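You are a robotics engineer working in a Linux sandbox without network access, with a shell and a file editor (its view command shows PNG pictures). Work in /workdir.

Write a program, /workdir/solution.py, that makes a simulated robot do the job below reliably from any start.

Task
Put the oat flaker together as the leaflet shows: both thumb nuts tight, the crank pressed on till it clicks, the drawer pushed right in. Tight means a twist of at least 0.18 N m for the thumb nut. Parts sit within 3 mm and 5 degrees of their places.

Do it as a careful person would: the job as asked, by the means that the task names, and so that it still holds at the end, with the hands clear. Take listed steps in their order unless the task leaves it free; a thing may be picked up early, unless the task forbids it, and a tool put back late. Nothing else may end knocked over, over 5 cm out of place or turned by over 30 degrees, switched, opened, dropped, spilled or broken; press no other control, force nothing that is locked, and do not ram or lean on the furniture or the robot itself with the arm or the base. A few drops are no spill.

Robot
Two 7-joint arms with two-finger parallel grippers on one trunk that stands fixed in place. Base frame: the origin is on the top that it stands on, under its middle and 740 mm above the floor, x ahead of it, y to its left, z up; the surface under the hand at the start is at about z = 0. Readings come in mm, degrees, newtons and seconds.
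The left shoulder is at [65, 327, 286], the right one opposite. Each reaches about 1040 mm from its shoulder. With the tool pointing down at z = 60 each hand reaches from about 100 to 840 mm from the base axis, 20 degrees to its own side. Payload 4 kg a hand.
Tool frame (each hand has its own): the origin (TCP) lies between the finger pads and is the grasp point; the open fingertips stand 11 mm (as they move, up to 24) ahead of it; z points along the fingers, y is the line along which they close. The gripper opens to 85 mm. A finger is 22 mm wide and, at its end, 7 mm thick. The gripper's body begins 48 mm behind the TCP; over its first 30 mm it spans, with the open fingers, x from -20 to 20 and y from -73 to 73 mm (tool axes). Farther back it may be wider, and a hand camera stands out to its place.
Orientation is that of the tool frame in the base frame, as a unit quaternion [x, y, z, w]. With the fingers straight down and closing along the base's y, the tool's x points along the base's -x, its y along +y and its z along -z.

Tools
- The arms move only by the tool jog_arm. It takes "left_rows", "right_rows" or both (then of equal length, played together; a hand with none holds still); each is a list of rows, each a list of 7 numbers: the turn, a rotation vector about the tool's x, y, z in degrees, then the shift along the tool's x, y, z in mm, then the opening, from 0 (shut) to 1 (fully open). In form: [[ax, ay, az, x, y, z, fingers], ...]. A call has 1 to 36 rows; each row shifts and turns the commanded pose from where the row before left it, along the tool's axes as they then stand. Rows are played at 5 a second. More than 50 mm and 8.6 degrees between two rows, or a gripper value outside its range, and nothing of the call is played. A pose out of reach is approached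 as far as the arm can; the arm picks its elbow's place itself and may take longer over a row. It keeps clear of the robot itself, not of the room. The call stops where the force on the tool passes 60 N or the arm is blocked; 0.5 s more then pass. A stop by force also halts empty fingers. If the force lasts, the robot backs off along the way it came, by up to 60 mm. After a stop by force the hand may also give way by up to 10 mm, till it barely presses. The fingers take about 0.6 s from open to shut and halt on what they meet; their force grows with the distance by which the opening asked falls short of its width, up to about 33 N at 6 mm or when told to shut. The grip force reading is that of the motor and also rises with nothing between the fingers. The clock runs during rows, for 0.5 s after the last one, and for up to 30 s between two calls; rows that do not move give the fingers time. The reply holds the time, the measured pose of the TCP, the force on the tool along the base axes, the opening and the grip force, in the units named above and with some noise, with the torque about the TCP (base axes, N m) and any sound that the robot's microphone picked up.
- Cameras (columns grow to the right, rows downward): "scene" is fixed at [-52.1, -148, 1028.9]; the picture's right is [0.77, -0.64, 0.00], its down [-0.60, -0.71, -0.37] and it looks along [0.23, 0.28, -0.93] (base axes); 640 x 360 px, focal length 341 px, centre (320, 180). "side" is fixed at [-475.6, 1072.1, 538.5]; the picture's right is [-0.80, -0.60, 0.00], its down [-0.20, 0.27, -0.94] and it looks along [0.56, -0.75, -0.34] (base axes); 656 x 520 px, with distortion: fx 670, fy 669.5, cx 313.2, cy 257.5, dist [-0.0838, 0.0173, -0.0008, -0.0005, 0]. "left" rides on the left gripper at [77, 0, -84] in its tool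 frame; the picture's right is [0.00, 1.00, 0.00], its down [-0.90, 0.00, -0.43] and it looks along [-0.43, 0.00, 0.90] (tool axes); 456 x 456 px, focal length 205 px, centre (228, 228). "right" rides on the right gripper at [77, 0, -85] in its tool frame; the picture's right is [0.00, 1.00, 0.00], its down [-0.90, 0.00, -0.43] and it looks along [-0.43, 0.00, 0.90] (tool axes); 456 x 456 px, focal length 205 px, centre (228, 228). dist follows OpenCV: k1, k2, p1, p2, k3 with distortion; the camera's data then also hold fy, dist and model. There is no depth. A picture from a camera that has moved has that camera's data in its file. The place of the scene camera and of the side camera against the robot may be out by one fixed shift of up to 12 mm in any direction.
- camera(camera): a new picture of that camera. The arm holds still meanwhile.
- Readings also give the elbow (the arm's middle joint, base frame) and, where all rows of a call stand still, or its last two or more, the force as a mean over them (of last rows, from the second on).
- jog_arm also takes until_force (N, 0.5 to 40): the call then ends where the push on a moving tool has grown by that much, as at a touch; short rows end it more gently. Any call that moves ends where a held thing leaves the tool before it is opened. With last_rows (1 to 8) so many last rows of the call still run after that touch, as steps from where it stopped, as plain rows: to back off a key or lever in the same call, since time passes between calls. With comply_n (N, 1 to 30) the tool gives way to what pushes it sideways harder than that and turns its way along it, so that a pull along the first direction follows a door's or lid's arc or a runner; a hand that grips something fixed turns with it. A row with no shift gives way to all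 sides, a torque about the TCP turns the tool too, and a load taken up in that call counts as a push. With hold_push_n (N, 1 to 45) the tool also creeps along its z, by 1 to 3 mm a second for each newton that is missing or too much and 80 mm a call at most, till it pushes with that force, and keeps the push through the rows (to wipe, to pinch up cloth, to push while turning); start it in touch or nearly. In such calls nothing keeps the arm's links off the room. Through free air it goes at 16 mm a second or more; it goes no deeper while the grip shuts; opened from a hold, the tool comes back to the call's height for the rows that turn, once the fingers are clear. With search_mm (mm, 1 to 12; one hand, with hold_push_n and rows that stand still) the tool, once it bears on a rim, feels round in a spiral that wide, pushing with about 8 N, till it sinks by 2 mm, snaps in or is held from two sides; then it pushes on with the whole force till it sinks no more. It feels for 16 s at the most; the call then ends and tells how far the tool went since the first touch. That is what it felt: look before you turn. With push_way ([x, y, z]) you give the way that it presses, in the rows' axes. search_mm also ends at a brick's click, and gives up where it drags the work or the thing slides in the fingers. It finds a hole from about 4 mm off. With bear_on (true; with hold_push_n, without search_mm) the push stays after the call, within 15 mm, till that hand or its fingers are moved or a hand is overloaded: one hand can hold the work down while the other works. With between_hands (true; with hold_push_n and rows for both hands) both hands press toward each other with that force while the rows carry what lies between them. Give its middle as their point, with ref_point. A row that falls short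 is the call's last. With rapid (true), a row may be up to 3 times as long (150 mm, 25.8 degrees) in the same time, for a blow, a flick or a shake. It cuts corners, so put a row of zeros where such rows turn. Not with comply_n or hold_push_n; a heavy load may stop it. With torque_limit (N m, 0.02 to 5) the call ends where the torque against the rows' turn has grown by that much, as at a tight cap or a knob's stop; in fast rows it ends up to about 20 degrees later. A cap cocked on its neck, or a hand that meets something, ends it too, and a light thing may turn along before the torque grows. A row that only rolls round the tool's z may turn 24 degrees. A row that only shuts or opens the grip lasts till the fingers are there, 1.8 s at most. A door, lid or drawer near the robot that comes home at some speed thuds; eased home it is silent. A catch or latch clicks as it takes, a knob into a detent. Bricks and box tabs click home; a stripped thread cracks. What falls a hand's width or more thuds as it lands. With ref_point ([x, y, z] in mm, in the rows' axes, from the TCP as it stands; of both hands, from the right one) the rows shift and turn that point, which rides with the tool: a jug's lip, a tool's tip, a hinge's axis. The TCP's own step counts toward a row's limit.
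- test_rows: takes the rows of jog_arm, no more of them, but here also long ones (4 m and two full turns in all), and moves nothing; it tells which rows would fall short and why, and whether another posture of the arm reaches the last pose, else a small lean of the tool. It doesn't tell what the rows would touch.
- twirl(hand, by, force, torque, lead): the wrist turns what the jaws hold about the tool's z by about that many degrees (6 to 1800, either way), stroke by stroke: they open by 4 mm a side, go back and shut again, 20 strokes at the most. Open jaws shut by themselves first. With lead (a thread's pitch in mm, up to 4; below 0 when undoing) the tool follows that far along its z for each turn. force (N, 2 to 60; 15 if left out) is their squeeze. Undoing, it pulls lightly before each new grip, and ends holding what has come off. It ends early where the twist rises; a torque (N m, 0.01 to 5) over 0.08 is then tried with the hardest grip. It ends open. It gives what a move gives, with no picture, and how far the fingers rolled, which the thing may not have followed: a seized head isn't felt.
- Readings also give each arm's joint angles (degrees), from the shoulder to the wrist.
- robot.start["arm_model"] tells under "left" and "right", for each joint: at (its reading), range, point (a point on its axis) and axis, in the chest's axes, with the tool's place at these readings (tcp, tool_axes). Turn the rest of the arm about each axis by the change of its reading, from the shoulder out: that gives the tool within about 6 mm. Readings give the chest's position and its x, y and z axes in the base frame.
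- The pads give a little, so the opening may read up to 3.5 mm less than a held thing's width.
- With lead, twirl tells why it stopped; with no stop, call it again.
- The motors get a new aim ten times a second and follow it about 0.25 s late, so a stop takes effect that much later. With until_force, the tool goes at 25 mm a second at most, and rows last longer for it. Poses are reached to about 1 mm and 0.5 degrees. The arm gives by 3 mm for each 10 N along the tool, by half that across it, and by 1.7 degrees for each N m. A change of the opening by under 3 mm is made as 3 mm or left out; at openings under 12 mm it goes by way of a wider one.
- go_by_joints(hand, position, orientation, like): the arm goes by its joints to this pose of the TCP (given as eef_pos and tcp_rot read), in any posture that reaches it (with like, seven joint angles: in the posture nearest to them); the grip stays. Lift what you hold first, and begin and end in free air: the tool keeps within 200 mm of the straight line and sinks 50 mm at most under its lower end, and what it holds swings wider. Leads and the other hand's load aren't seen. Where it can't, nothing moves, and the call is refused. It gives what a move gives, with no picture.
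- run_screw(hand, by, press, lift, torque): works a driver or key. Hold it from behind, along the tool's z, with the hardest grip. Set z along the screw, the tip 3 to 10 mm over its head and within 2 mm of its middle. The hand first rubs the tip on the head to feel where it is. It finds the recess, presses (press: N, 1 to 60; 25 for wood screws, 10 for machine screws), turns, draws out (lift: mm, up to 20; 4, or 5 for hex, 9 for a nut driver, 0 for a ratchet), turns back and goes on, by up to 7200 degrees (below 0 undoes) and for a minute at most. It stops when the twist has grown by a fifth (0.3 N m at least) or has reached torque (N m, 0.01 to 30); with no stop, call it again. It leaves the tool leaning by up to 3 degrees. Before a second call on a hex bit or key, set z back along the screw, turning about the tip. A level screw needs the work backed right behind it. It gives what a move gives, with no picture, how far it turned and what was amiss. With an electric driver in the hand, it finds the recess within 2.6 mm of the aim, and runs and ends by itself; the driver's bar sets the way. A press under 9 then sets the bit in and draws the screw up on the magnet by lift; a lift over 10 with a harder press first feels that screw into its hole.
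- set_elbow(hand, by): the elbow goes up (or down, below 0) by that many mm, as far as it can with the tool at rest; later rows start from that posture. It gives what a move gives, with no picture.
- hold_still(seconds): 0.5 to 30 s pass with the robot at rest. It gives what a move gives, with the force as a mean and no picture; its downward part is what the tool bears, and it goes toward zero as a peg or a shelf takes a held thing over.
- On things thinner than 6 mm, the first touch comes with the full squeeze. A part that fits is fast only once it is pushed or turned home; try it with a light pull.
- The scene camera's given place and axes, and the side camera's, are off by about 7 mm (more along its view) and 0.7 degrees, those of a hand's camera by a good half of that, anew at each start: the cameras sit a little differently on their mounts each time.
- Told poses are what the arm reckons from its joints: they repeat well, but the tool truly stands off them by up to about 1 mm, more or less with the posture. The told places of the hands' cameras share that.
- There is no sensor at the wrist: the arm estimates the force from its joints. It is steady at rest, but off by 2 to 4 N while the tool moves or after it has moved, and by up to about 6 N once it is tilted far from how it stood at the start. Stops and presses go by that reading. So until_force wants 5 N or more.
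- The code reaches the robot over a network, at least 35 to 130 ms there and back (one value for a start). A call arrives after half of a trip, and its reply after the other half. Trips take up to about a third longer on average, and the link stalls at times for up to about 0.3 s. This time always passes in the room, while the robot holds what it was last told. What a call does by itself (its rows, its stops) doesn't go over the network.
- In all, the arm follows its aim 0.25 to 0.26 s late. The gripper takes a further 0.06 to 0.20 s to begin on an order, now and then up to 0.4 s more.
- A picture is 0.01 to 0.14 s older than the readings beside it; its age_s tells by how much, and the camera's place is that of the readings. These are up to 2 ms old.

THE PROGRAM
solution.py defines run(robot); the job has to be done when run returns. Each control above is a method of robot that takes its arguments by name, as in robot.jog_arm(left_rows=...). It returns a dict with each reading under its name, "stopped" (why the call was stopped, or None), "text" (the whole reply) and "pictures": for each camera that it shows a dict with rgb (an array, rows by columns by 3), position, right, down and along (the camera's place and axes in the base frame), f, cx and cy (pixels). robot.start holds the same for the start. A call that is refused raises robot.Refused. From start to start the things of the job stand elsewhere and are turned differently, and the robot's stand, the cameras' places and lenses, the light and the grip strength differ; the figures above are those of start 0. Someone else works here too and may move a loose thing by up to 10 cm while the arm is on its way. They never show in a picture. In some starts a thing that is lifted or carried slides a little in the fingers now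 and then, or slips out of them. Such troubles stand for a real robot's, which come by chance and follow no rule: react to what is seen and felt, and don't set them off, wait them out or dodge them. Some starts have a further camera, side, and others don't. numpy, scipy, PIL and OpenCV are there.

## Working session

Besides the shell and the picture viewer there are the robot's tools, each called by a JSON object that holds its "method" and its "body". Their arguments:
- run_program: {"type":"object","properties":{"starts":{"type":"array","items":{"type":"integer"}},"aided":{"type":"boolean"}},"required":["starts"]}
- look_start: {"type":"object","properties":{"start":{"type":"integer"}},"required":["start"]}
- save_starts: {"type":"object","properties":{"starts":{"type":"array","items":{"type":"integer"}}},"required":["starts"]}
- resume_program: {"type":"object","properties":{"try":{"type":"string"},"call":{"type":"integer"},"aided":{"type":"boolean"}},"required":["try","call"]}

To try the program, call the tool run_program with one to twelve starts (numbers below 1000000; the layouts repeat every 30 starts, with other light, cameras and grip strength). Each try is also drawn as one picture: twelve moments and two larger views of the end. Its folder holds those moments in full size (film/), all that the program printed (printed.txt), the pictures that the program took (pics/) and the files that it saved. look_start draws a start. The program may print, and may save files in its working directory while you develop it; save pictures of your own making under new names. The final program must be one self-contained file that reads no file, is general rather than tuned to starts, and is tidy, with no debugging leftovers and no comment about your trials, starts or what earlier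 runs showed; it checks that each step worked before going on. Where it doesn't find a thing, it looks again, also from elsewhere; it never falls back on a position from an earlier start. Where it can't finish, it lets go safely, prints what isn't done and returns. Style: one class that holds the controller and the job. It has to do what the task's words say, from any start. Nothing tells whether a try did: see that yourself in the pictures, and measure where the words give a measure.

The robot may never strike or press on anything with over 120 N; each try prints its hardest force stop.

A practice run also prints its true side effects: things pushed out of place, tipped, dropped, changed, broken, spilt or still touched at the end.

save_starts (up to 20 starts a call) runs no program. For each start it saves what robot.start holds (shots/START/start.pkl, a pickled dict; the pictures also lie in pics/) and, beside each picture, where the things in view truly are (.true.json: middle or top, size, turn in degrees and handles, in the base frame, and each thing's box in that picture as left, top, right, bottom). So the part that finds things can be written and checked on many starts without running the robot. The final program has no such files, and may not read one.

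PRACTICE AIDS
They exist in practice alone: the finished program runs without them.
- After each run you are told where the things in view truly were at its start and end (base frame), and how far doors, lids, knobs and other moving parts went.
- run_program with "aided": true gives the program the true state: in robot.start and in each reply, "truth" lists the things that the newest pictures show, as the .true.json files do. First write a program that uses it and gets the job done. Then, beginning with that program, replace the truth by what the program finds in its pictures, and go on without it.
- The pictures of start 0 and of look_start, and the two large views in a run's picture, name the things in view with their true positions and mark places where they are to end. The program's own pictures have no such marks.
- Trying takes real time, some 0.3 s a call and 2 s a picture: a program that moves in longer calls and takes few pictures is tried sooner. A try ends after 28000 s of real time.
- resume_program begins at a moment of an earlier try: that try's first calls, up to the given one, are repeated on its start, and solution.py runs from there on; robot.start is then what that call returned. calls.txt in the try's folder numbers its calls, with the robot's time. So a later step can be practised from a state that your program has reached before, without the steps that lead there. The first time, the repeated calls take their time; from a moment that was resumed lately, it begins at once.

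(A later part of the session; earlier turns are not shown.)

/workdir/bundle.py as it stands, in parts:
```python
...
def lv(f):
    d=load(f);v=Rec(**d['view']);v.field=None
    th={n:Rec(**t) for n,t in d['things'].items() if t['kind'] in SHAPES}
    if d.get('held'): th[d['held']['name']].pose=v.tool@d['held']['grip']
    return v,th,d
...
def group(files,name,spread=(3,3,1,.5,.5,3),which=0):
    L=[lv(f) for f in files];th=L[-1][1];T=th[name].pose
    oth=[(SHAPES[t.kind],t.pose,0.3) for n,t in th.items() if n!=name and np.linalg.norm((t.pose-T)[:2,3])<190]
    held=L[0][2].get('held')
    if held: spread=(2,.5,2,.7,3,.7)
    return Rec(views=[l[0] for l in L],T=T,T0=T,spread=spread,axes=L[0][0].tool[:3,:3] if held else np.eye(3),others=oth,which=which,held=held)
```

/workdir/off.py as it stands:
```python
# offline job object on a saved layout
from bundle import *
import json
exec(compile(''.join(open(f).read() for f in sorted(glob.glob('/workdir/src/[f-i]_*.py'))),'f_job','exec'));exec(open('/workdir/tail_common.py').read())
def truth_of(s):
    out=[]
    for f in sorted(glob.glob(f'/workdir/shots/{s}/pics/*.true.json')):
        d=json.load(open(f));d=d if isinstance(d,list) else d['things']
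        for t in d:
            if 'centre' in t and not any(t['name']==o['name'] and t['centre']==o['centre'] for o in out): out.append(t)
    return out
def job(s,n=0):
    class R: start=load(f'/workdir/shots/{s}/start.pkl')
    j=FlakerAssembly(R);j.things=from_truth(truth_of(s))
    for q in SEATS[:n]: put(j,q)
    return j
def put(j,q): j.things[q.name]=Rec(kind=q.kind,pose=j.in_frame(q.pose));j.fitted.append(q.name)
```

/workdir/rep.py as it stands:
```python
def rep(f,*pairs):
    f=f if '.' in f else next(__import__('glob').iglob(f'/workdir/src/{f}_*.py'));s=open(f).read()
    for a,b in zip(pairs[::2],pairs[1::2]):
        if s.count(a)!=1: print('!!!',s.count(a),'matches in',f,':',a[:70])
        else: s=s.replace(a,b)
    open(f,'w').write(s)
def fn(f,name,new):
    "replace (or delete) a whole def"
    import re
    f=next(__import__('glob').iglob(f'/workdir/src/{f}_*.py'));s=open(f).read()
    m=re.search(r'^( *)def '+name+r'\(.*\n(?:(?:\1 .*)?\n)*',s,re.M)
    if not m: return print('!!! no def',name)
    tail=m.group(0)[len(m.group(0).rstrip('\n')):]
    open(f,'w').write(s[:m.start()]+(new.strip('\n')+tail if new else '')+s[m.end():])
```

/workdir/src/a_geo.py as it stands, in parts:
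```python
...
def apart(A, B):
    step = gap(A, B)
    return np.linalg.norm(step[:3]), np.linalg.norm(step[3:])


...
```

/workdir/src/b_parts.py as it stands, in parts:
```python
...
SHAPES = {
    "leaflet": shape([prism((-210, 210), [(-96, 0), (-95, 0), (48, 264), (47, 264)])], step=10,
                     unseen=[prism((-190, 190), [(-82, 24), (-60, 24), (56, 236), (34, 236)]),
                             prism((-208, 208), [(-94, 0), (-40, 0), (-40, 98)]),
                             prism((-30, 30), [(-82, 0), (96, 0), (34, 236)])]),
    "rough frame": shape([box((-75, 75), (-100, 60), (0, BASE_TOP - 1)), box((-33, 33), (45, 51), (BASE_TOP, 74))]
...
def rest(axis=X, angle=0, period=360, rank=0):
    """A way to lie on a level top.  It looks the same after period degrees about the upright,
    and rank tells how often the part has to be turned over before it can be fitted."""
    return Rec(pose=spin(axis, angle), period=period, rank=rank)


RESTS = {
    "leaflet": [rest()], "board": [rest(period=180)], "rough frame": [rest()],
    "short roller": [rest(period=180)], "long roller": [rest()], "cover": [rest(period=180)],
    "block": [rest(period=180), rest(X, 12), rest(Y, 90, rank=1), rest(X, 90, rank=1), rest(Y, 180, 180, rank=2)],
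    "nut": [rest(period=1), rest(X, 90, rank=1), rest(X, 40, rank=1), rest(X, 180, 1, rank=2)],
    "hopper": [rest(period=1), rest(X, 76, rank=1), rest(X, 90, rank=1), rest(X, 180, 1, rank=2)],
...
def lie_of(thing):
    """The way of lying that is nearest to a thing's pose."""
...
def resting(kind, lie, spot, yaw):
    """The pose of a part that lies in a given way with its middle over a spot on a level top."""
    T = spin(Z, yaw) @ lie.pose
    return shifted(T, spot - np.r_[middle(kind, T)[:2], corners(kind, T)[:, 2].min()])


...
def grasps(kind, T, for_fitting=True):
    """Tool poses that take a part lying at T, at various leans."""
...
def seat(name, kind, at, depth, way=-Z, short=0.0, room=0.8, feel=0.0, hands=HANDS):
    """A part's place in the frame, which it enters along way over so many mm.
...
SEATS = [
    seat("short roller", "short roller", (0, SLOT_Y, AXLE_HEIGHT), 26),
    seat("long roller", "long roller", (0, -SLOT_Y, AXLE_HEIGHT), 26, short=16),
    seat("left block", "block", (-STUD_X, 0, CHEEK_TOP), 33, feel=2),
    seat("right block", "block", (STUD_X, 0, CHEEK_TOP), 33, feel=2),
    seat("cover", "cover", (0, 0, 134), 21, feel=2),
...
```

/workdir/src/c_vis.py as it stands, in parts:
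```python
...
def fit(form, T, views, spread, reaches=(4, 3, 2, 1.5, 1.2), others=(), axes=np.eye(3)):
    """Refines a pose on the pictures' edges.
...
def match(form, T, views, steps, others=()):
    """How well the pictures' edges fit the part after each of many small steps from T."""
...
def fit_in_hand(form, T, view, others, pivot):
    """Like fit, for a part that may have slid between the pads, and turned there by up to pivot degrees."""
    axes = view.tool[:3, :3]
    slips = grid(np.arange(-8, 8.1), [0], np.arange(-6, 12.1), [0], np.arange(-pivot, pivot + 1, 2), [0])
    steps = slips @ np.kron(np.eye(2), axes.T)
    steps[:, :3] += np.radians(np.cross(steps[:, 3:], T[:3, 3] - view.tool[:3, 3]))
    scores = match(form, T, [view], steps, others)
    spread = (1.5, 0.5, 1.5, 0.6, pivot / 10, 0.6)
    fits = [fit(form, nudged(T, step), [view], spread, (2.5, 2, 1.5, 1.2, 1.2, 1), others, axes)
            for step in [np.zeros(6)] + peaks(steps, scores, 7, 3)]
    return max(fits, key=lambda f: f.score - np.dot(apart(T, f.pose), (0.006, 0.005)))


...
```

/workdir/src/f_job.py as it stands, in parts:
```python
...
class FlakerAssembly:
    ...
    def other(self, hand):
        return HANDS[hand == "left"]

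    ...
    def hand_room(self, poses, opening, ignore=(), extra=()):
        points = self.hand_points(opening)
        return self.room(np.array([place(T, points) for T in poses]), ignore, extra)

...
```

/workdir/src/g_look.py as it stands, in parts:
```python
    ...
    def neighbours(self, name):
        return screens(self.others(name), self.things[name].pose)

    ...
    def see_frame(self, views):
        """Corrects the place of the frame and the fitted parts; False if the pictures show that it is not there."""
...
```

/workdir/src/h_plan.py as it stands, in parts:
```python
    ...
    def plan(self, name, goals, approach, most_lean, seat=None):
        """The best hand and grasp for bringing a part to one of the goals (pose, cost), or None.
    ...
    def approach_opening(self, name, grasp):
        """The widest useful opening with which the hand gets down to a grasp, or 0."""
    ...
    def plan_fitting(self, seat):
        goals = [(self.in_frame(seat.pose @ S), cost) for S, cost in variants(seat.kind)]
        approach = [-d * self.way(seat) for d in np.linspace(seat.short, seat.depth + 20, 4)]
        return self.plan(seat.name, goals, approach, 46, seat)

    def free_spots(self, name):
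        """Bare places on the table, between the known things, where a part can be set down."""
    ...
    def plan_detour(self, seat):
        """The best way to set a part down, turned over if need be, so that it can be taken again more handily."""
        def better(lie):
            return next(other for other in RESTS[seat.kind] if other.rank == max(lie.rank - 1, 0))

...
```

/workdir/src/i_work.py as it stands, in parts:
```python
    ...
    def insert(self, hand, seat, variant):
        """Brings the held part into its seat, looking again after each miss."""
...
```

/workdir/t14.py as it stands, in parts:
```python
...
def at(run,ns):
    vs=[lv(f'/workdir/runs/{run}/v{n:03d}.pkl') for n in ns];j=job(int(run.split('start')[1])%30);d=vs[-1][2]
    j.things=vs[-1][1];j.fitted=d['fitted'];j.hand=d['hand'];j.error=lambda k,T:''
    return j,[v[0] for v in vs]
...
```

```bash
cd /workdir && grep -n "" runs/035_start76/log.txt | sed -n '/plan right block/,/plan cover/p' | grep -v "stock [ohdc]\|stock .* nut" | cut -c1-170 | head -60; echo; grep -n "" runs/035_start85/log.txt | sed -n '/plan left block/,/plan right block/p' | cut -c1-170 | head -14; echo;  grep -n "" runs/035_start88/log.txt | sed -n '/plan crank/,/plan drawer/p' | cut -c1-170 | head -44
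```

```text
45:== plan right block [('left', 0.3, 0), None] 349.5
46:  lying right block [-0.12  0.33  0.08  0.15 -0.09  0.32] 0.92 of 0.63 [v49] err [-0.2 -0.2  0.7] tilt 0.3/0
47:picked right block left lean 0 width 18.0 [ 37.2  39.6  24.9 109.9 -27.1  36.3 -59. ]
48:Setback with the right block: the right block slipped out of the fingers
49:  stock right block 0.79 [v53] err [-0.3 -0.1  1. ] tilt 89.8/90
50:== plan right block [None, ('left', 9.1, -36)] 382.8
51:  lying right block [ 0.09  0.63 -0.17 -0.37 -0.11  0.16] 0.39 of 0.79 [v55] err [-3.2 78.5  0.9] tilt 90.2/90
52:Setback with the right block: the right block is not where it was
53:  stock right block 0.78 [v59] err [ 0.2 -0.4  0.8] tilt 90.2/90
54:== plan right block [None, ('left', 10.7, 10)] 420.2
55:  lying right block [-0.59 -0.18 -0.08  0.15  0.11 -0.  ] 0.84 of 0.78 [v61] err [-0.4 -0.6  0.7] tilt 90.0/90
56:picked right block left lean 10 width 12.1 [ 51.2  41.1  24.2 113.1 -19.   23.6 -37. ]
57:  held [-0.3  -0.    0.52  0.11  0.11 -0.03] 0.82 84 [v62] err [-1.  -0.8 -0.1] tilt 89.9/90
58:== plan right block [None, ('right', 8.9, -36)] 457.4
59:  lying right block [-0.18  0.76 -0.67  0.38  0.13 -0.35] 0.72 of 0.78 [v64] err [ 0.   0.3 -0.4] tilt 89.5/90
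60:picked right block right lean -36 width 68.0 [ 42.   59.1 -11.1  79.1  32.6  75.4  21.9]
61:  held [-3.05  0.15  9.98 -0.04 16.01  0.14] 0.91 136 [v65] err [ 0.5  7.1 -8.2] tilt 15.9/1
62:== plan right block [('right', 0.2, 0), None] 499.0
63:  lying right block [ 0.95  8.67  0.01 -0.    0.   -0.59] 0.13 of 0.78 [v67] err [  0.9   9.6 -27.1] tilt 0.2/1
64:Setback with the right block: the right block is not where it was
66:  stock right block 0.73 [v71] err [  3.7  35.5 -24.2] tilt 179.6/1
67:== plan right block [None, ('right', 21.7, -36)] 525.9
68:  lying right block [-0.29 -0.03  0.32 -0.09  0.18  0.21] 0.7 of 0.73 [v73] err [  3.4  35.4 -23.9] tilt 179.8/1
69:picked right block right lean -36 width 68.0 [55.8 61.6 14.3 72.4 10.6 75.  35.8]
70:  held [-0.2  -0.4   0.38  0.04 -0.43 -0.21] 0.76 233 [v74] err [-0.1  0.2  0.4] tilt 90.4/90
71:== plan right block [None, ('right', 8.9, -36)] 563.9
72:  lying right block [ 1.11  4.93 -2.06  0.45  0.26 -1.56] 0.35 of 0.73 [v76] err [-0.4  5.7  5.4] tilt 89.5/90
73:Setback with the right block: the right block is not where it was
75:  stock right block 0.76 [v80] err [ 0.1 -0.   0.1] tilt 90.5/90
76:== plan right block [None, ('left', 9.6, -30)] 593.4
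77:  lying right block [ 0.08 -1.28  0.03  0.68 -0.12  0.22] 0.78 of 0.76 [v82] err [ 0.1 -1.3  0.1] tilt 89.8/90
78:picked right block left lean -30 width 68.0 [ 23.7  49.6 -17.3 102.1 -40.9  17.  -84.7]
79:  held [-0.71  0.34  0.49  0.11  1.06 -0.31] 0.83 173 [v83] err [-0.3 -0.1 -1.4] tilt 1.1/0
80:== plan right block [('right', 0.2, 0), None] 647.8
81:  lying right block [-0.23  0.23  0.13  0.07  0.16 -0.07] 0.92 of 0.76 [v85] err [ 0.3  0.1 -0.9] tilt 0.3/0
82:picked right block right lean 0 width 18.0 [ 19.2  41.1 -17.7 105.8  19.9  36.   70.9]
83:  held [ 0.15 -0.15 -0.32 -0.04  0.62  0.13] 0.82 88 [v86] err [-0.9  0.6 -0.5] tilt 0.8/0
84:  frame [-0.59  0.73 -0.55  0.05  0.03  0.21] 0.71 341 [v86] err [-0.2  0.5  0.4] tilt 0.0/0
85:  held [-0.27 -0.11  0.32  0.06 -1.43  0.12] 0.83 89 [v87] err [ 0.1  0.4 -0.7] tilt 1.3/1
86:  frame [ 0.13  0.01  0.09 -0.   -0.03  0.05] 0.72 340 [v87] err [-0.1  0.5  0.5] tilt 0.0/0
87:  insert left -0.7 off [ 0.12  0.28 -0.66] [-1.2 -2.3  7.3] False
88:  frame [-0.14 -0.02  0.07  0.02  0.03 -0.08] 0.71 339 [v88] err [-0.2  0.5  0.6] tilt 0.0/0
89:  seat right block [0.49 0.07 0.23] 0.89 127 [v88] err [-0.4  0.6  0.3] tilt 0.1/0
90:== plan cover [('right', 3.7, 10), None] 695.1

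39:== plan left block [('left', 0.4, 0), None] 308.5
40:  lying left block [0.35 0.53 0.09 0.28 0.07 0.14] 0.86 of 0.64 [v45] err [-0.4 -0.1 -0.2] tilt 0.9/0
41:picked left block left lean 0 width 0.0 [-16.9  31.3   5.8 127.6  -8.3  20.6 -82.4]
42:Setback with the left block: the fingers missed the left block
43:  stock other board 0.62 [v49] err [ -1.8  -1.7 -17.8] tilt 0.5/0
44:  stock left block 0.69 [v49] err [-0.8 -0.3 -0.3] tilt 0.2/0
45:  stock right block 0.68 [v49] err [-0.9 -0.2 -0.2] tilt 0.3/0
46:== plan left block [('left', 0.5, 0), None] 346.9
47:  lying left block [ 0.18 -0.1  -0.36  0.34  0.13  0.1 ] 0.83 of 0.69 [v51] err [-0.6 -0.4 -0.6] tilt 0.1/0
48:picked left block left lean 0 width 18.0 [ -10.1   32.3   -0.3  124.9    1.    22.9 -104.9]
49:  held [ 0.47  0.12 -0.76 -0.01  0.44 -0.18] 0.68 85 [v52] err [ 0.4 -0.1 -0.2] tilt 0.5/0
50:  frame [-0.23 -0.29 -0.4   0.04 -0.29  0.1 ] 0.62 529 [v52] err [-0.3 -0.  -1.2] tilt 0.2/0
51:  held [0.01 0.05 0.2  0.01 0.04 0.19] 0.69 88 [v53] err [ 0.6 -0.1 -0.1] tilt 0.6/0
52:  frame [ 0.27  0.27  0.43 -0.06  0.05 -0.11] 0.65 508 [v53] err [ 0.   0.4 -0.7] tilt 0.2/0

127:== plan crank [('right', 2.4, 20), None] 989.7
128:  lying crank [-0.71 -0.46  1.2  -0.28 -0.47 -0.03] 0.52 of 0.45 [v88] err [-0.8 -0.   2.6] tilt 89.6/90
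129:picked crank right lean 20 width 4.8 [  18.8   42.6   38.5  118.9  -25.7   48.7 -142.3]
130:Setback with the crank: the crank slipped out of the fingers
131:  stock other board 0.59 [v92] err [  0.4  -0.9 -10. ] tilt 0.7/0
132:  stock drawer 0.63 [v92] err [0.5 0.1 0.7] tilt 0.3/0
133:  stock crank 0.56 [v92] err [-0.1  0.7  0.6] tilt 91.2/90
134:== plan crank [None, None] 1032.2
135:Setback with the crank: there is no way to take hold of the crank
136:  stock other board 0.59 [v96] err [ 0.4 -0.7 -9.8] tilt 0.6/0
137:  stock drawer 0.62 [v96] err [0.6 0.3 0.9] tilt 0.3/0
138:  stock crank 0.58 [v96] err [0.1 0.8 0.4] tilt 91.1/90
139:== plan crank [None, None] 1077.4
140:Setback with the crank: there is no way to take hold of the crank
141:  stock other board 0.59 [v100] err [-0.1 -0.6 -9.7] tilt 0.9/0
142:  stock drawer 0.61 [v100] err [0.4 0.4 1. ] tilt 0.3/0
143:  stock crank 0.59 [v100] err [0.1 0.6 0.5] tilt 91.1/90
144:== plan crank [None, None] 1122.6
145:Setback with the crank: there is no way to take hold of the crank
146:  stock other board 0.58 [v104] err [ 0.3 -0.5 -9.6] tilt 0.8/0
147:  stock drawer 0.62 [v104] err [0.5 0.2 0.9] tilt 0.3/0
148:  stock crank 0.56 [v104] err [-0.1  0.8  0.1] tilt 91.1/90
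149:== plan crank [None, None] 1167.7
150:Setback with the crank: there is no way to take hold of the crank
151:  stock other board 0.6 [v108] err [ 0.2 -0.8 -9.9] tilt 0.3/0
152:  stock drawer 0.6 [v108] err [0.3 0.3 0.8] tilt 0.4/0
153:  stock crank 0.6 [v108] err [0.1 0.5 0.5] tilt 91.2/90
154:== plan crank [('right', 0.9, 20), None] 1212.9
155:  lying crank [ 0.57  0.56 -0.26  0.15  0.24 -0.16] 0.79 of 0.6 [v110] err [0.7 1.  0.2] tilt 91.0/90
156:picked crank right lean 20 width 4.8 [  1.5  43.5 -20.6 110.4  16.7  49.9 160.1]
157:  held [-0.23 -0.3   0.99 -0.01 -0.05 -0.47] 0.9 71 [v111] err [-0.7  0.4 -0. ] tilt 89.8/90
158:  frame [-0.41  0.33  0.77 -0.04 -0.14  0.13] 0.73 230 [v111] err [-0.9  0.2  1.3] tilt 0.1/0
159:  held [ 0.03  0.5  -0.11 -0.35 -0.06  0.08] 0.87 93 [v112] err [-0.2 -0.3 -0.1] tilt 89.4/90
160:  frame [ 0.14 -0.55  0.02  0.01 -0.02 -0.06] 0.72 248 [v112] err [-0.8 -0.4  1.3] tilt 0.1/0
161:  insert left -0.3 off [ 0.31  0.26 -0.94] [-3.5 -4.8 -1.2] False
162:  press [ 4.34  0.49  0.1  -0.  ] [-3.9 -9.3  0.8] 4.8 32.8 [ 0.    0.5  -0.3  -0.32  0.15 -0.24]
163:  press [ 7.57  0.59  0.27 -0.  ] [ -5.3 -12.3   2. ] 4.8 32.8 [ 0.    0.6  -0.4  -0.43  0.16 -0.35]
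164:  press [ 9.71  0.86  0.2  -0.  ] [ -6.6 -14.2   2.8] 4.8 32.9 [-0.1   0.9  -0.4  -0.66  0.19 -0.59]
165:  sound ['heard: snap'] snap
166:  press [12.5   1.68  0.41 -0.1 ] [ -7.3 -16.9   4.7] 4.8 33.2 [-0.8   1.9  -0.4  -0.89  0.22 -0.36]
167:  relaxed [-2.2 -5.4 -0.9] [1.1 1.  1.9]
168:  frame [ 0.35  0.52 -0.31 -0.11 -0.2  -0.11] 0.67 1128 [v116] err [-0.7  0.3  1. ] tilt 0.2/0
169:  seat crank [1.36 0.06 0.94] 0.62 915 [v116] err [0.5 0.9 0.2] tilt 90.1/90
170:== plan drawer [None, ('right', 4.4, -30)] 1289.5
```

```bash
cd /workdir && python - <<'E'
import re,glob,numpy as np
for f in sorted(glob.glob('runs/0[23][0-9]_*/log.txt')):
    kind=''
    for l in open(f):
        if l.startswith('picked'): kind=l[7:19]
        m=re.match(r'\s+held \[(.*?)\]',l)
        if m:
            g=np.array(m.group(1).split(),float)
            if np.linalg.norm(g[:3])>3.5 or np.linalg.norm(g[3:])>5: print(f[5:17],kind,l.rstrip()[:130])
E
python ov.py tmp/a.png 3 1 runs/035_start88/v{090,091,110}.pkl
```

```text
024_start3/l cover right    held [-0.39  0.03  4.32 -0.02  1.05 -0.47] 0.68 197 [v55] err [ 0.2  0.2 -0.7] tilt 1.2/0
024_start3/l left nut rig   held [ 1.01  0.3   0.92 -0.02  7.72  0.  ] 0.8 85 [v61] err [-0.5  0.3 -0.7] tilt 7.6/5
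024_start3/l hopper right   held [-14.12   0.04  -1.87  -0.01 -10.84  -0.  ] 0.18 148 [v123] err [ -4.6  -3.9 -23. ] tilt 10.6/2
025_start11/ cover left l   held [ 0.58 -0.08  5.53 -0.02  0.42  0.13] 0.85 229 [v58] err [-0.3  1.1 -0.9] tilt 0.3/1
025_start11/ crank left l   held [-0.8   0.58 -4.39 -0.18 -4.19  0.16] 0.72 63 [v80] err [-0.8  2.2 -0.2] tilt 94.5/94
025_start11/ crank left l   held [ 2.41 -0.08  0.36 -0.14  8.16 -0.28] 0.75 60 [v102] err [ 0.1 -0.4  1.5] tilt 81.9/89
025_start23/ long roller    held [-0.62  0.2   3.83 -0.01 -3.43  0.53] 0.63 197 [v40] err [ 0.3  0.8 -1.4] tilt 93.3/91
025_start23/ crank right    held [-3.76 -0.18  3.82  1.13 -3.56 -0.96] 0.53 257 [v83] err [-1.3 -2.5 -5.6] tilt 87.1/91
025_start23/ crank left l   held [ 3.05  0.09 -0.75 -0.04  5.27 -0.27] 0.68 55 [v97] err [-0.  -0.1  1.4] tilt 84.9/90
025_start23/ crank left l   held [ 3.7  -0.15 -0.33  0.13  6.29 -0.01] 0.78 59 [v146] err [ 0.1  1.  -0.2] tilt 84.0/91
025_start3/l crank right    held [ 0.35  0.61  1.82 -0.19 -7.1   0.06] 0.55 250 [v65] err [0.9 1.3 2.4] tilt 83.3/90
025_start3/l drawer right   held [ 2.73  0.02  5.26 -0.12  6.27 -0.04] 0.68 225 [v181] err [ 0.3 -0.2 -1.5] tilt 5.8/6
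026_start21/ crank right    held [-11.69  -0.27  -2.55   2.44  -0.73  -0.18] 0.72 258 [v37] err [-0.1  0.  -0.1] tilt 89.2/91
026_start21/ crank right    held [-9.39  0.02 -3.44  2.27  1.25 -0.71] 0.74 247 [v56] err [-0.1  0.4 -0.2] tilt 90.3/90
026_start21/ crank right    held [-9.83 -0.59 -2.55  1.41  1.26 -0.34] 0.76 251 [v75] err [-0.6 -0.1  0.2] tilt 90.7/91
026_start21/ crank right    held [-9.2  -0.17 -3.78  2.78  1.11 -0.53] 0.75 250 [v94] err [-0.6  0.2 -0.5] tilt 91.0/91
026_start21/ crank right    held [-0.13  0.03  3.75  4.46 -0.1   0.01] 0.8 276 [v119] err [-0.2 -0.7  0.1] tilt 90.1/90
026_start21/ crank right    held [-4.47  0.87 -6.13 -3.55  1.56  0.86] 0.75 254 [v131] err [-0.7 -0.1  0.6] tilt 91.9/91
026_start21/ crank right    held [-3.99  0.5  -8.06 -3.88  3.37  0.86] 0.73 252 [v150] err [-0.4  0.1  0. ] tilt 93.2/92
026_start8/l crank right    held [-11.26  -0.1   -3.21   0.85   0.13  -1.05] 0.65 252 [v37] err [0.2 0.  2.1] tilt 89.9/91
026_start8/l crank right    held [-10.95  -0.35  -3.29   2.34   0.64  -0.66] 0.75 247 [v56] err [-0.  -0.5  0.7] tilt 91.0/91
026_start8/l crank right    held [-11.41  -0.52  -3.04   1.71   0.75  -0.91] 0.69 249 [v75] err [0.1 0.6 1.4] tilt 90.7/91
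026_start8/l crank right    held [-9.98 -1.13 -3.09  2.35  0.67 -0.6 ] 0.76 248 [v100] err [ 0.1 -0.1  0.6] tilt 90.4/91
026_start8/l crank right    held [ 7.7   0.79 -1.06 -1.56 -1.41 -0.47] 0.84 97 [v119] err [-0.5 -0.1  0.1] tilt 91.3/91
027_start2/l right block    held [-3.05 -0.07  0.99 -0.06 -9.49  0.08] 0.76 79 [v20] err [ 0.8 -0.8  0.6] tilt 9.4/12
027_start21/ long roller    held [-0.26 -0.4   1.53 -0.03 -5.86 -0.26] 0.67 194 [v15] err [ 0.6  1.4 -2.2] tilt 95.9/94
028_start22/ right block    held [ -0.63  -0.39   0.31  -0.06 -12.19  -0.23] 0.78 76 [v20] err [ 0.4  0.  -0.6] tilt 12.3/12
028_start22/ crank right    held [-0.15  0.15  1.49  0.22  5.95 -0.03] 0.83 83 [v25] err [ 2.8 -0.3 -2.3] tilt 89.8/90
028_start47/ crank right    held [ 0.28  0.15 -0.33  0.37  6.02 -0.04] 0.82 89 [v34] err [ 3.2  0.  -1.8] tilt 90.1/90
029_start65/ cover left l   held [ 2.47  0.11  6.45 -0.2   2.42 -0.09] 0.82 242 [v55] err [ 0.2 -1.  -0.7] tilt 2.0/2
029_start66/ right nut ri   held [-1.93  0.04  4.03  0.18  0.64 -0.03] 0.83 91 [v76] err [ 1.5 -2.3 -2.1] tilt 0.8/0
029_start70/ right nut ri   held [-2.74  0.13  4.11  0.15  0.65 -0.05] 0.88 106 [v67] err [ 0.8 -2.1 -1.6] tilt 1.3/1
032_start72/ right block    held [ 0.1   0.02  3.9   0.07 -0.26 -0.31] 0.67 88 [v50] err [ 0.5  0.1 -0.1] tilt 0.3/1
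032_start72/ crank right    held [ 3.9  -0.34  0.95  0.14  1.98  0.09] 0.84 74 [v85] err [-0.7 -1.  -0.1] tilt 90.0/90
032_start87/ long roller    held [ 2.2  -0.07 -3.87 -0.03  3.42 -0.19] 0.56 193 [v53] err [ 0.5 -0.7 -0. ] tilt 86.6/88
032_start97/ short roller   held [ 2.25 -0.34 -3.04 -0.01  4.07 -0.72] 0.58 136 [v37] err [ 0.1 -2.2  1.8] tilt 94.0/88
032_start97/ short roller   held [-1.99 -0.19  3.03  0.01 -4.21  0.08] 0.56 147 [v38] err [-0.   0.1 -1.6] tilt 85.9/92
032_start97/ right nut ri   held [-1.76 -0.2   3.22 -0.14  0.29  0.02] 0.84 91 [v70] err [-1.7  0.6 -1.6] tilt 0.6/0
032_start97/ drawer right   held [-1.62  0.01  4.13  0.51 -4.53 -0.04] 0.59 328 [v103] err [-1.2  0.2 -1.1] tilt 4.5/4
034_start98/ long roller    held [ 6.43  0.11  0.2   0.   -2.64 -0.66] 0.68 192 [v40] err [ 0.8  0.4 -2. ] tilt 92.3/91
034_start98/ left block l   held [ 0.78 -0.02  4.37 -0.01 -0.32 -0.18] 0.79 95 [v45] err [-0.7 -0.6 -1.3] tilt 0.3/0
034_start98/ right block    held [ 0.48 -0.18  3.47 -0.04  0.04  0.21] 0.77 90 [v50] err [0.2 0.8 0.3] tilt 0.1/1
034_start98/ cover right    held [-1.67 -0.02  3.85 -0.1  -0.48 -0.16] 0.77 199 [v55] err [-0.5 -0.2 -1.1] tilt 0.9/0
035_start76/ right block    held [-3.05  0.15  9.98 -0.04 16.01  0.14] 0.91 136 [v65] err [ 0.5  7.1 -8.2] tilt 15.9/1
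035_start77/ cover right    held [-2.81  0.4   7.82 -0.28 -1.06  0.15] 0.73 234 [v56] err [ 1.  -0.3 -2.6] tilt 0.9/1
035_start81/ right nut ri   held [-2.09 -0.23  3.13  0.05  0.83 -0.01] 0.79 97 [v70] err [ 1.6 -2.  -2.5] tilt 0.9/0
035_start86/ left block l   held [-2.06 -0.1   2.84 -0.04 -1.35  0.08] 0.81 92 [v45] err [-2.   1.  -1.9] tilt 1.3/1
```

View /workdir/tmp/a.png

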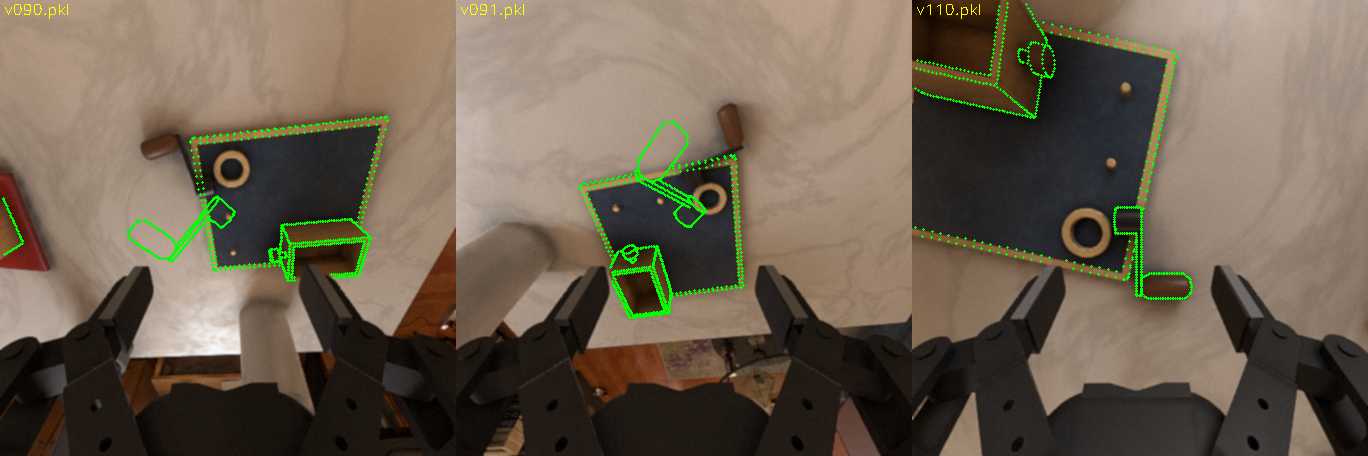

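```bash
cd /workdir && cat t14.py | head -20; cat > tmp/z.py <<'E'
import sys;sys.path.insert(0,'/workdir')
from off import *
v,th,d=lv('runs/035_start88/v093.pkl');j=job(28);j.things=th;j.fitted=d['fitted']
q=SEATS[8];t=th['crank']
print(t.pose,lie_of(t).pose,j.free_spots('crank'),list(th))
print([(g.width,g.lean,j.approach_opening('crank',g),round(float(j.hand_room([g.tool],g.width,('crank',))),1)) for g in grasps('crank',t.pose,False) if abs(g.lean)<25])
t0=time.time();print(j.plan_detour(q),time.time()-t0)
E
python tmp/z.py
```

```text
# single-view seat inspections offline
from off import *
import re,builtins
def at(run,ns):
    vs=[lv(f'/workdir/runs/{run}/v{n:03d}.pkl') for n in ns];j=job(int(run.split('start')[1])%30);d=vs[-1][2]
    j.things=vs[-1][1];j.fitted=d['fitted'];j.hand=d['hand'];j.error=lambda k,T:''
    return j,[v[0] for v in vs]
if __name__=='__main__':
  res={}
  for run in sorted(glob.glob('runs/032*')):
    prev=0
    for l in open(run+'/log.txt'):
        m=re.match(r'  seat (.*?) \[(.*?)\] ([\d.]+) (\d+) \[v(\d+)\]',l)
        if m and int(m[4])<400 and m[1] not in('crank','drawer'):
            j,vs=at(run[5:],[int(m[5])]);q=next(q for q in SEATS if q.name==m[1]);pr=print;builtins.print=lambda *a:None
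            j.see_frame(vs);s=j.see_on_seat(q,vs);builtins.print=pr
            old=-float(m[2].split()[2]);res.setdefault(q.kind,[]).append((old,s,j.things[q.name].score))
  for k,v in res.items():
    f=lambda s:9 if s is None else min(abs(s),abs(s-7.5)) if k=='nut' else abs(s)
    print(k,len(v),'old',np.sort([f(a[0]) for a in v])[::-1][:6],'new',np.sort([f(a[1]) for a in v])[::-1][:6],'score',np.sort([a[2] for a in v])[:3])
[[  -0.22   -0.12   -0.97  337.17]
 [   0.97   -0.05   -0.22 -270.95]
 [  -0.02   -0.99    0.12   19.98]
 [   0.      0.      0.      1.  ]] [[ 1.  0.  0.  0.]
 [ 0.  0.  1.  0.]
 [ 0. -1.  0.  0.]
 [ 0.  0.  0.  1.]] [array([ 480., -140.,    0.]), array([ 240., -140.,    0.]), array([ 340., -140.,    0.])] ['frame', 'leaflet', 'one board', 'cover', 'long roller', 'short roller', 'left block', 'right block', 'left nut', 'right nut', 'hopper', 'other board', 'drawer', 'crank']
[(4, 0, 0, 0.6), (4, -10, 0, 0.6), (4, 10, 0, 0.6), (4, -20, 0, 0.6), (4, 20, 0, 0.5), (4, 0, 0, 0.6), (4, -10, 0, 0.6), (4, 10, 0, 0.6), (4, -20, 0, 0.5), (4, 20, 0, 0.6), (22, 0, 44, 5.8), (22, -10, 44, 5.8), (22, 10, 44, 5.8), (22, -20, 44, 5.8), (22, 20, 44, 5.8), (22, 0, 44, 5.8), (22, -10, 44, 5.8), (22, 10, 44, 5.8), (22, -20, 44, 5.8), (22, 20, 44, 5.8), (22, 0, 44, 2.2), (22, -10, 44, 2.2), (22, 10, 44, 2.2), (22, -20, 44, 2.2), (22, 20, 44, 2.2), (22, 0, 44, 2.2), (22, -10, 44, 2.2), (22, 10, 44, 2.2), (22, -20, 44, 2.2), (22, 20, 44, 2.2), (22, 0, 44, 2.2), (22, -10, 44, 2.2), (22, 10, 44, 2.2), (22, -20, 44, 2.2), (22, 20, 44, 2.2), (22, 0, 44, 2.2), (22, -10, 44, 2.2), (22, 10, 44, 2.2), (22, -20, 44, 2.2), (22, 20, 44, 2.2), (22, 0, 0, -1.0), (22, -10, 0, -1.0), (22, 10, 0, -1.0), (22, -20, 0, -1.0), (22, 20, 0, -1.0), (22, 0, 0, -1.0), (22, -10, 0, -1.0), (22,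 10, 0, -1.0), (22, -20, 0, -1.0), (22, 20, 0, -1.0), (22, 0, 0, -1.0), (22, -10, 0, -1.0), (22, 10, 0, -1.0), (22, -20, 0, -1.0), (22, 20, 0, -1.0), (22, 0, 0, -1.0), (22, -10, 0, -1.0), (22, 10, 0, -1.0), (22, -20, 0, -1.0), (22, 20, 0, -1.0)]
None 27.842841863632202
```

```bash
cd /workdir && cat >> tmp/z.py <<'E'
lie=lie_of(t);start=t.pose;sp=j.free_spots('crank')
for yaw in range(0,360,30):
    t.pose=resting('crank',lie,sp[0],yaw);o=j.plan_fitting(q);g=t.pose;t.pose=start
    p=j.plan('crank',[(g,0)],[0*Z,15*Z,50*Z],61)
    print(yaw,o and o.cost,p and p.cost,g[2,3])
E
sed -i 's/^t0=time.*//; s/^print(\[(g.*//' tmp/z.py; python tmp/z.py | tail -12
```

```text
0 -1.512889208966451 1.8585702700715228 10.949994524993159
30 -1.3459520171984651 1.6724461742810481 10.949994524993159
60 -1.2028593358487596 1.4571790661777466 10.949994524993159
90 -0.4730890581242422 1.2103835972475356 10.949994524993159
120 -0.9570242110979437 1.1933724828188859 10.949994524993159
150 -2.2456546772939485 1.3677166642357668 10.949994524993159
180 -2.538049749511637 1.630197854585207 10.949994524993159
210 -2.539206295394263 1.8179260388006637 10.949994524993159
240 -2.5335999313231747 1.988501924982212 10.949994524993159
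270 -2.4030097036385927 2.1540421150225937 10.949994524993159
300 -2.0940779783274235 2.193913088405187 10.949994524993159
330 -1.7505032171541364 2.0286119002067284 10.949994524993159
```

```bash
cd /workdir && python - <<'E'
from rep import *
rep('h',"return next(other for other in RESTS[seat.kind] if other.rank == max(lie.rank - 1, 0))","return next((other for other in RESTS[seat.kind] if other.rank == lie.rank - 1), lie)")
rep('b','''[rest(period=180), rest(X, 12), rest(Y, 90, rank=1), rest(X, 90, rank=1), rest(Y, 180, 180, rank=2)],''','''[rest(period=180), rest(Y, 90, rank=1), rest(X, 90, rank=1), rest(X, 12, rank=1),
              rest(Y, 180, 180, rank=2)],''')
rep('c',"""    return max(fits, key=lambda f: f.score - np.dot(apart(T, f.pose), (0.006, 0.005)))
""","""    shifts, twists = np.transpose([apart(T, f.pose) for f in fits])
    return fits[np.argmax([f.score for f in fits] - 0.005 * (shifts + twists) - (shifts / 25) ** 2)]
""")
E
cat > t16.py <<'E'
# earlier parts in inspection views
from t14 import *
res={}
for run in sorted(glob.glob('runs/03[45]*')):
    for l in open(run+'/log.txt'):
        m=re.match(r'  seat (.*?) \[(.*?)\] ([\d.]+) (\d+) \[v(\d+)\]',l)
        if m:
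            n=int(m[5]);multi=m[1] in('crank','drawer')
            j,vs=at(run[5:],range(n-2,n+1) if multi else [n]);pr=print;builtins.print=lambda *a:None
            j.see_frame(vs);builtins.print=pr
            for name in j.fitted:
                if name!=m[1]:
                    t=j.things[name];s=fit(SHAPES[t.kind],t.pose,vs,(1,1,1,0.7,0.7,1.5),(3,2,1.5,1.2,1),j.neighbours(name))
                    res.setdefault((m[1],name),[]).append((round(s.score,2),s.count,run[-3:]))
for k,v in res.items(): print(k,sorted(v)[:3],np.median([a[:2] for a in v],0))
E
python t16.py
```

```text
('long roller', 'short roller') [(0.75, 68, '121'), (0.79, 58, 't94'), (0.79, 67, 't74')] [ 0.83 60.5 ]
('left block', 'short roller') [(0.65, 148, 't78'), (0.75, 149, 't94'), (0.76, 140, 't81')] [  0.85 134.  ]
('left block', 'long roller') [(0.61, 119, 't81'), (0.63, 103, 't93'), (0.63, 122, 't94')] [ 0.76 96.  ]
('right block', 'short roller') [(0.79, 130, 't85'), (0.8, 140, 't77'), (0.82, 119, 't98')] [  0.87 121.  ]
('right block', 'long roller') [(0.61, 115, 't78'), (0.62, 139, 't84'), (0.63, 136, 't99')] [  0.72 136.  ]
('right block', 'left block') [(0.14, 162, 't79'), (0.75, 189, 't93'), (0.79, 171, 't84')] [  0.84 171.  ]
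('cover', 'short roller') [(0.0, 0, '121'), (0.0, 0, 't81'), (0.0, 0, 't99')] [ 0.7 31. ]
('cover', 'long roller') [(0.0, 0, 't94'), (0.49, 99, 't85'), (0.52, 37, 't98')] [ 0.75 37.  ]
('cover', 'left block') [(0.16, 60, 't79'), (0.47, 59, 't78'), (0.51, 92, 't86')] [ 0.75 53.  ]
('cover', 'right block') [(0.44, 59, 't78'), (0.55, 106, 't85'), (0.58, 58, 't88')] [ 0.7 59. ]
('left nut', 'short roller') [(0.0, 0, 't74'), (0.0, 0, 't75'), (0.0, 0, 't76')] [ 0.75 38.  ]
('left nut', 'long roller') [(0.0, 0, '121'), (0.0, 0, '121'), (0.0, 0, '147')] [0. 5.]
('left nut', 'left block') [(0.35, 61, 't79'), (0.39, 47, 't79'), (0.44, 72, 't81')] [ 0.69 74.5 ]
('left nut', 'right block') [(0.39, 44, 't99'), (0.41, 40, 't85'), (0.45, 44, 't75')] [ 0.61 70.  ]
('left nut', 'cover') [(0.42, 251, 't79'), (0.6, 274, 't74'), (0.62, 196, 't79')] [  0.74 268.  ]
('right nut', 'short roller') [(0.0, 0, '121'), (0.0, 0, '147'), (0.0, 0, 't74')] [ 0.74 48.5 ]
('right nut', 'long roller') [(0.0, 0, '121'), (0.0, 0, 't78'), (0.0, 0, 't79')] [ 0.58 48.  ]
('right nut', 'left block') [(0.14, 77, 't79'), (0.18, 71, 't79'), (0.42, 80, 't88')] [ 0.6 69. ]
('right nut', 'right block') [(0.38, 51, 't88'), (0.42, 79, 't78'), (0.44, 77, 't81')] [ 0.61 69.5 ]
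('right nut', 'cover') [(0.39, 221, 't79'), (0.63, 230, 't99'), (0.63, 250, 't93')] [  0.76 229.5 ]
('right nut', 'left nut') [(0.51, 145, 't88'), (0.51, 146, 't95'), (0.52, 142, 't78')] [  0.64 143.  ]
('hopper', 'short roller') [(0.0, 0, '121'), (0.0, 0, '147'), (0.0, 0, 't74')] [0. 0.]
('hopper', 'long roller') [(0.0, 0, '121'), (0.0, 0, 't86'), (0.0, 0, 't94')] [ 0.71 42.  ]
('hopper', 'left block') [(0.0, 0, 't85'), (0.19, 55, 't79'), (0.26, 78, 't79')] [ 0.68 65.  ]
('hopper', 'right block') [(0.0, 0, 't74'), (0.0, 0, 't77'), (0.5, 41, 't93')] [ 0.71 53.  ]
('hopper', 'cover') [(0.62, 199, 't79'), (0.64, 200, 't78'), (0.67, 186, 't85')] [  0.79 179.  ]
('hopper', 'left nut') [(0.0, 0, '147'), (0.0, 0, 't81'), (0.0, 0, 't85')] [  0.7 144. ]
('hopper', 'right nut') [(0.0, 0, '147'), (0.0, 0, 't74'), (0.0, 0, 't76')] [ 0.57 37.  ]
('crank', 'short roller') [(0.68, 72, 't74'), (0.72, 53, 't98'), (0.74, 47, 't88')] [ 0.81 67.  ]
('crank', 'long roller') [(0.42, 99, 't93'), (0.47, 184, 't85'), (0.5, 158, 't88')] [  0.57 123.5 ]
('crank', 'left block') [(0.17, 118, 't79'), (0.51, 134, 't74'), (0.54, 117, 't93')] [  0.61 131.5 ]
('crank', 'right block') [(0.52, 191, 't88'), (0.52, 220, 't74'), (0.54, 200, 't77')] [  0.62 224.  ]
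('crank', 'cover') [(0.52, 414, 't74'), (0.54, 439, 't88'), (0.57, 422, 't95')] [  0.66 434.  ]
('crank', 'left nut') [(0.5, 127, 't85'), (0.5, 147, 't88'), (0.52, 50, 't94')] [ 0.6 87. ]
('crank', 'right nut') [(0.59, 386, 't74'), (0.59, 435, 't85'), (0.6, 321, 't77')] [  0.71 372.5 ]
('crank', 'hopper') [(0.39, 688, 't74'), (0.53, 649, 't88'), (0.57, 721, 't85')] [  0.67 655.5 ]
('drawer', 'short roller') [(0.0, 0, '121'), (0.0, 0, 't74'), (0.0, 0, 't75')] [ 0.34 30.  ]
('drawer', 'long roller') [(0.47, 121, 't86'), (0.48, 95, 't85'), (0.51, 108, 't81')] [  0.65 109.  ]
('drawer', 'left block') [(0.15, 155, 't79'), (0.18, 161, 't79'), (0.44, 159, 't78')] [  0.67 149.  ]
('drawer', 'right block') [(0.48, 179, 't78'), (0.5, 184, 't93'), (0.5, 185, 't85')] [  0.7 164. ]
('drawer', 'cover') [(0.58, 387, 't79'), (0.59, 526, 't85'), (0.6, 471, 't78')] [  0.74 458.5 ]
('drawer', 'left nut') [(0.51, 288, 't78'), (0.55, 215, 't78'), (0.56, 232, 't93')] [  0.68 249.  ]
('drawer', 'right nut') [(0.58, 201, 't93'), (0.6, 234, 't78'), (0.6, 245, 't74')] [  0.71 231.  ]
('drawer', 'hopper') [(0.47, 631, 't78'), (0.5, 803, 't78'), (0.51, 668, 't74')] [  0.7 679.5]
('drawer', 'crank') [(0.53, 277, 't78'), (0.55, 387, 't93'), (0.58, 396, 't85')] [  0.7 287.5]
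('hopper', 'crank') [(0.0, 5, 't81'), (0.0, 7, 't85'), (0.0, 7, 't93')] [ 0.83 33.  ]
('hopper', 'drawer') [(0.53, 155, 't93'), (0.58, 252, 't78'), (0.61, 158, 't85')] [  0.72 209.  ]
```

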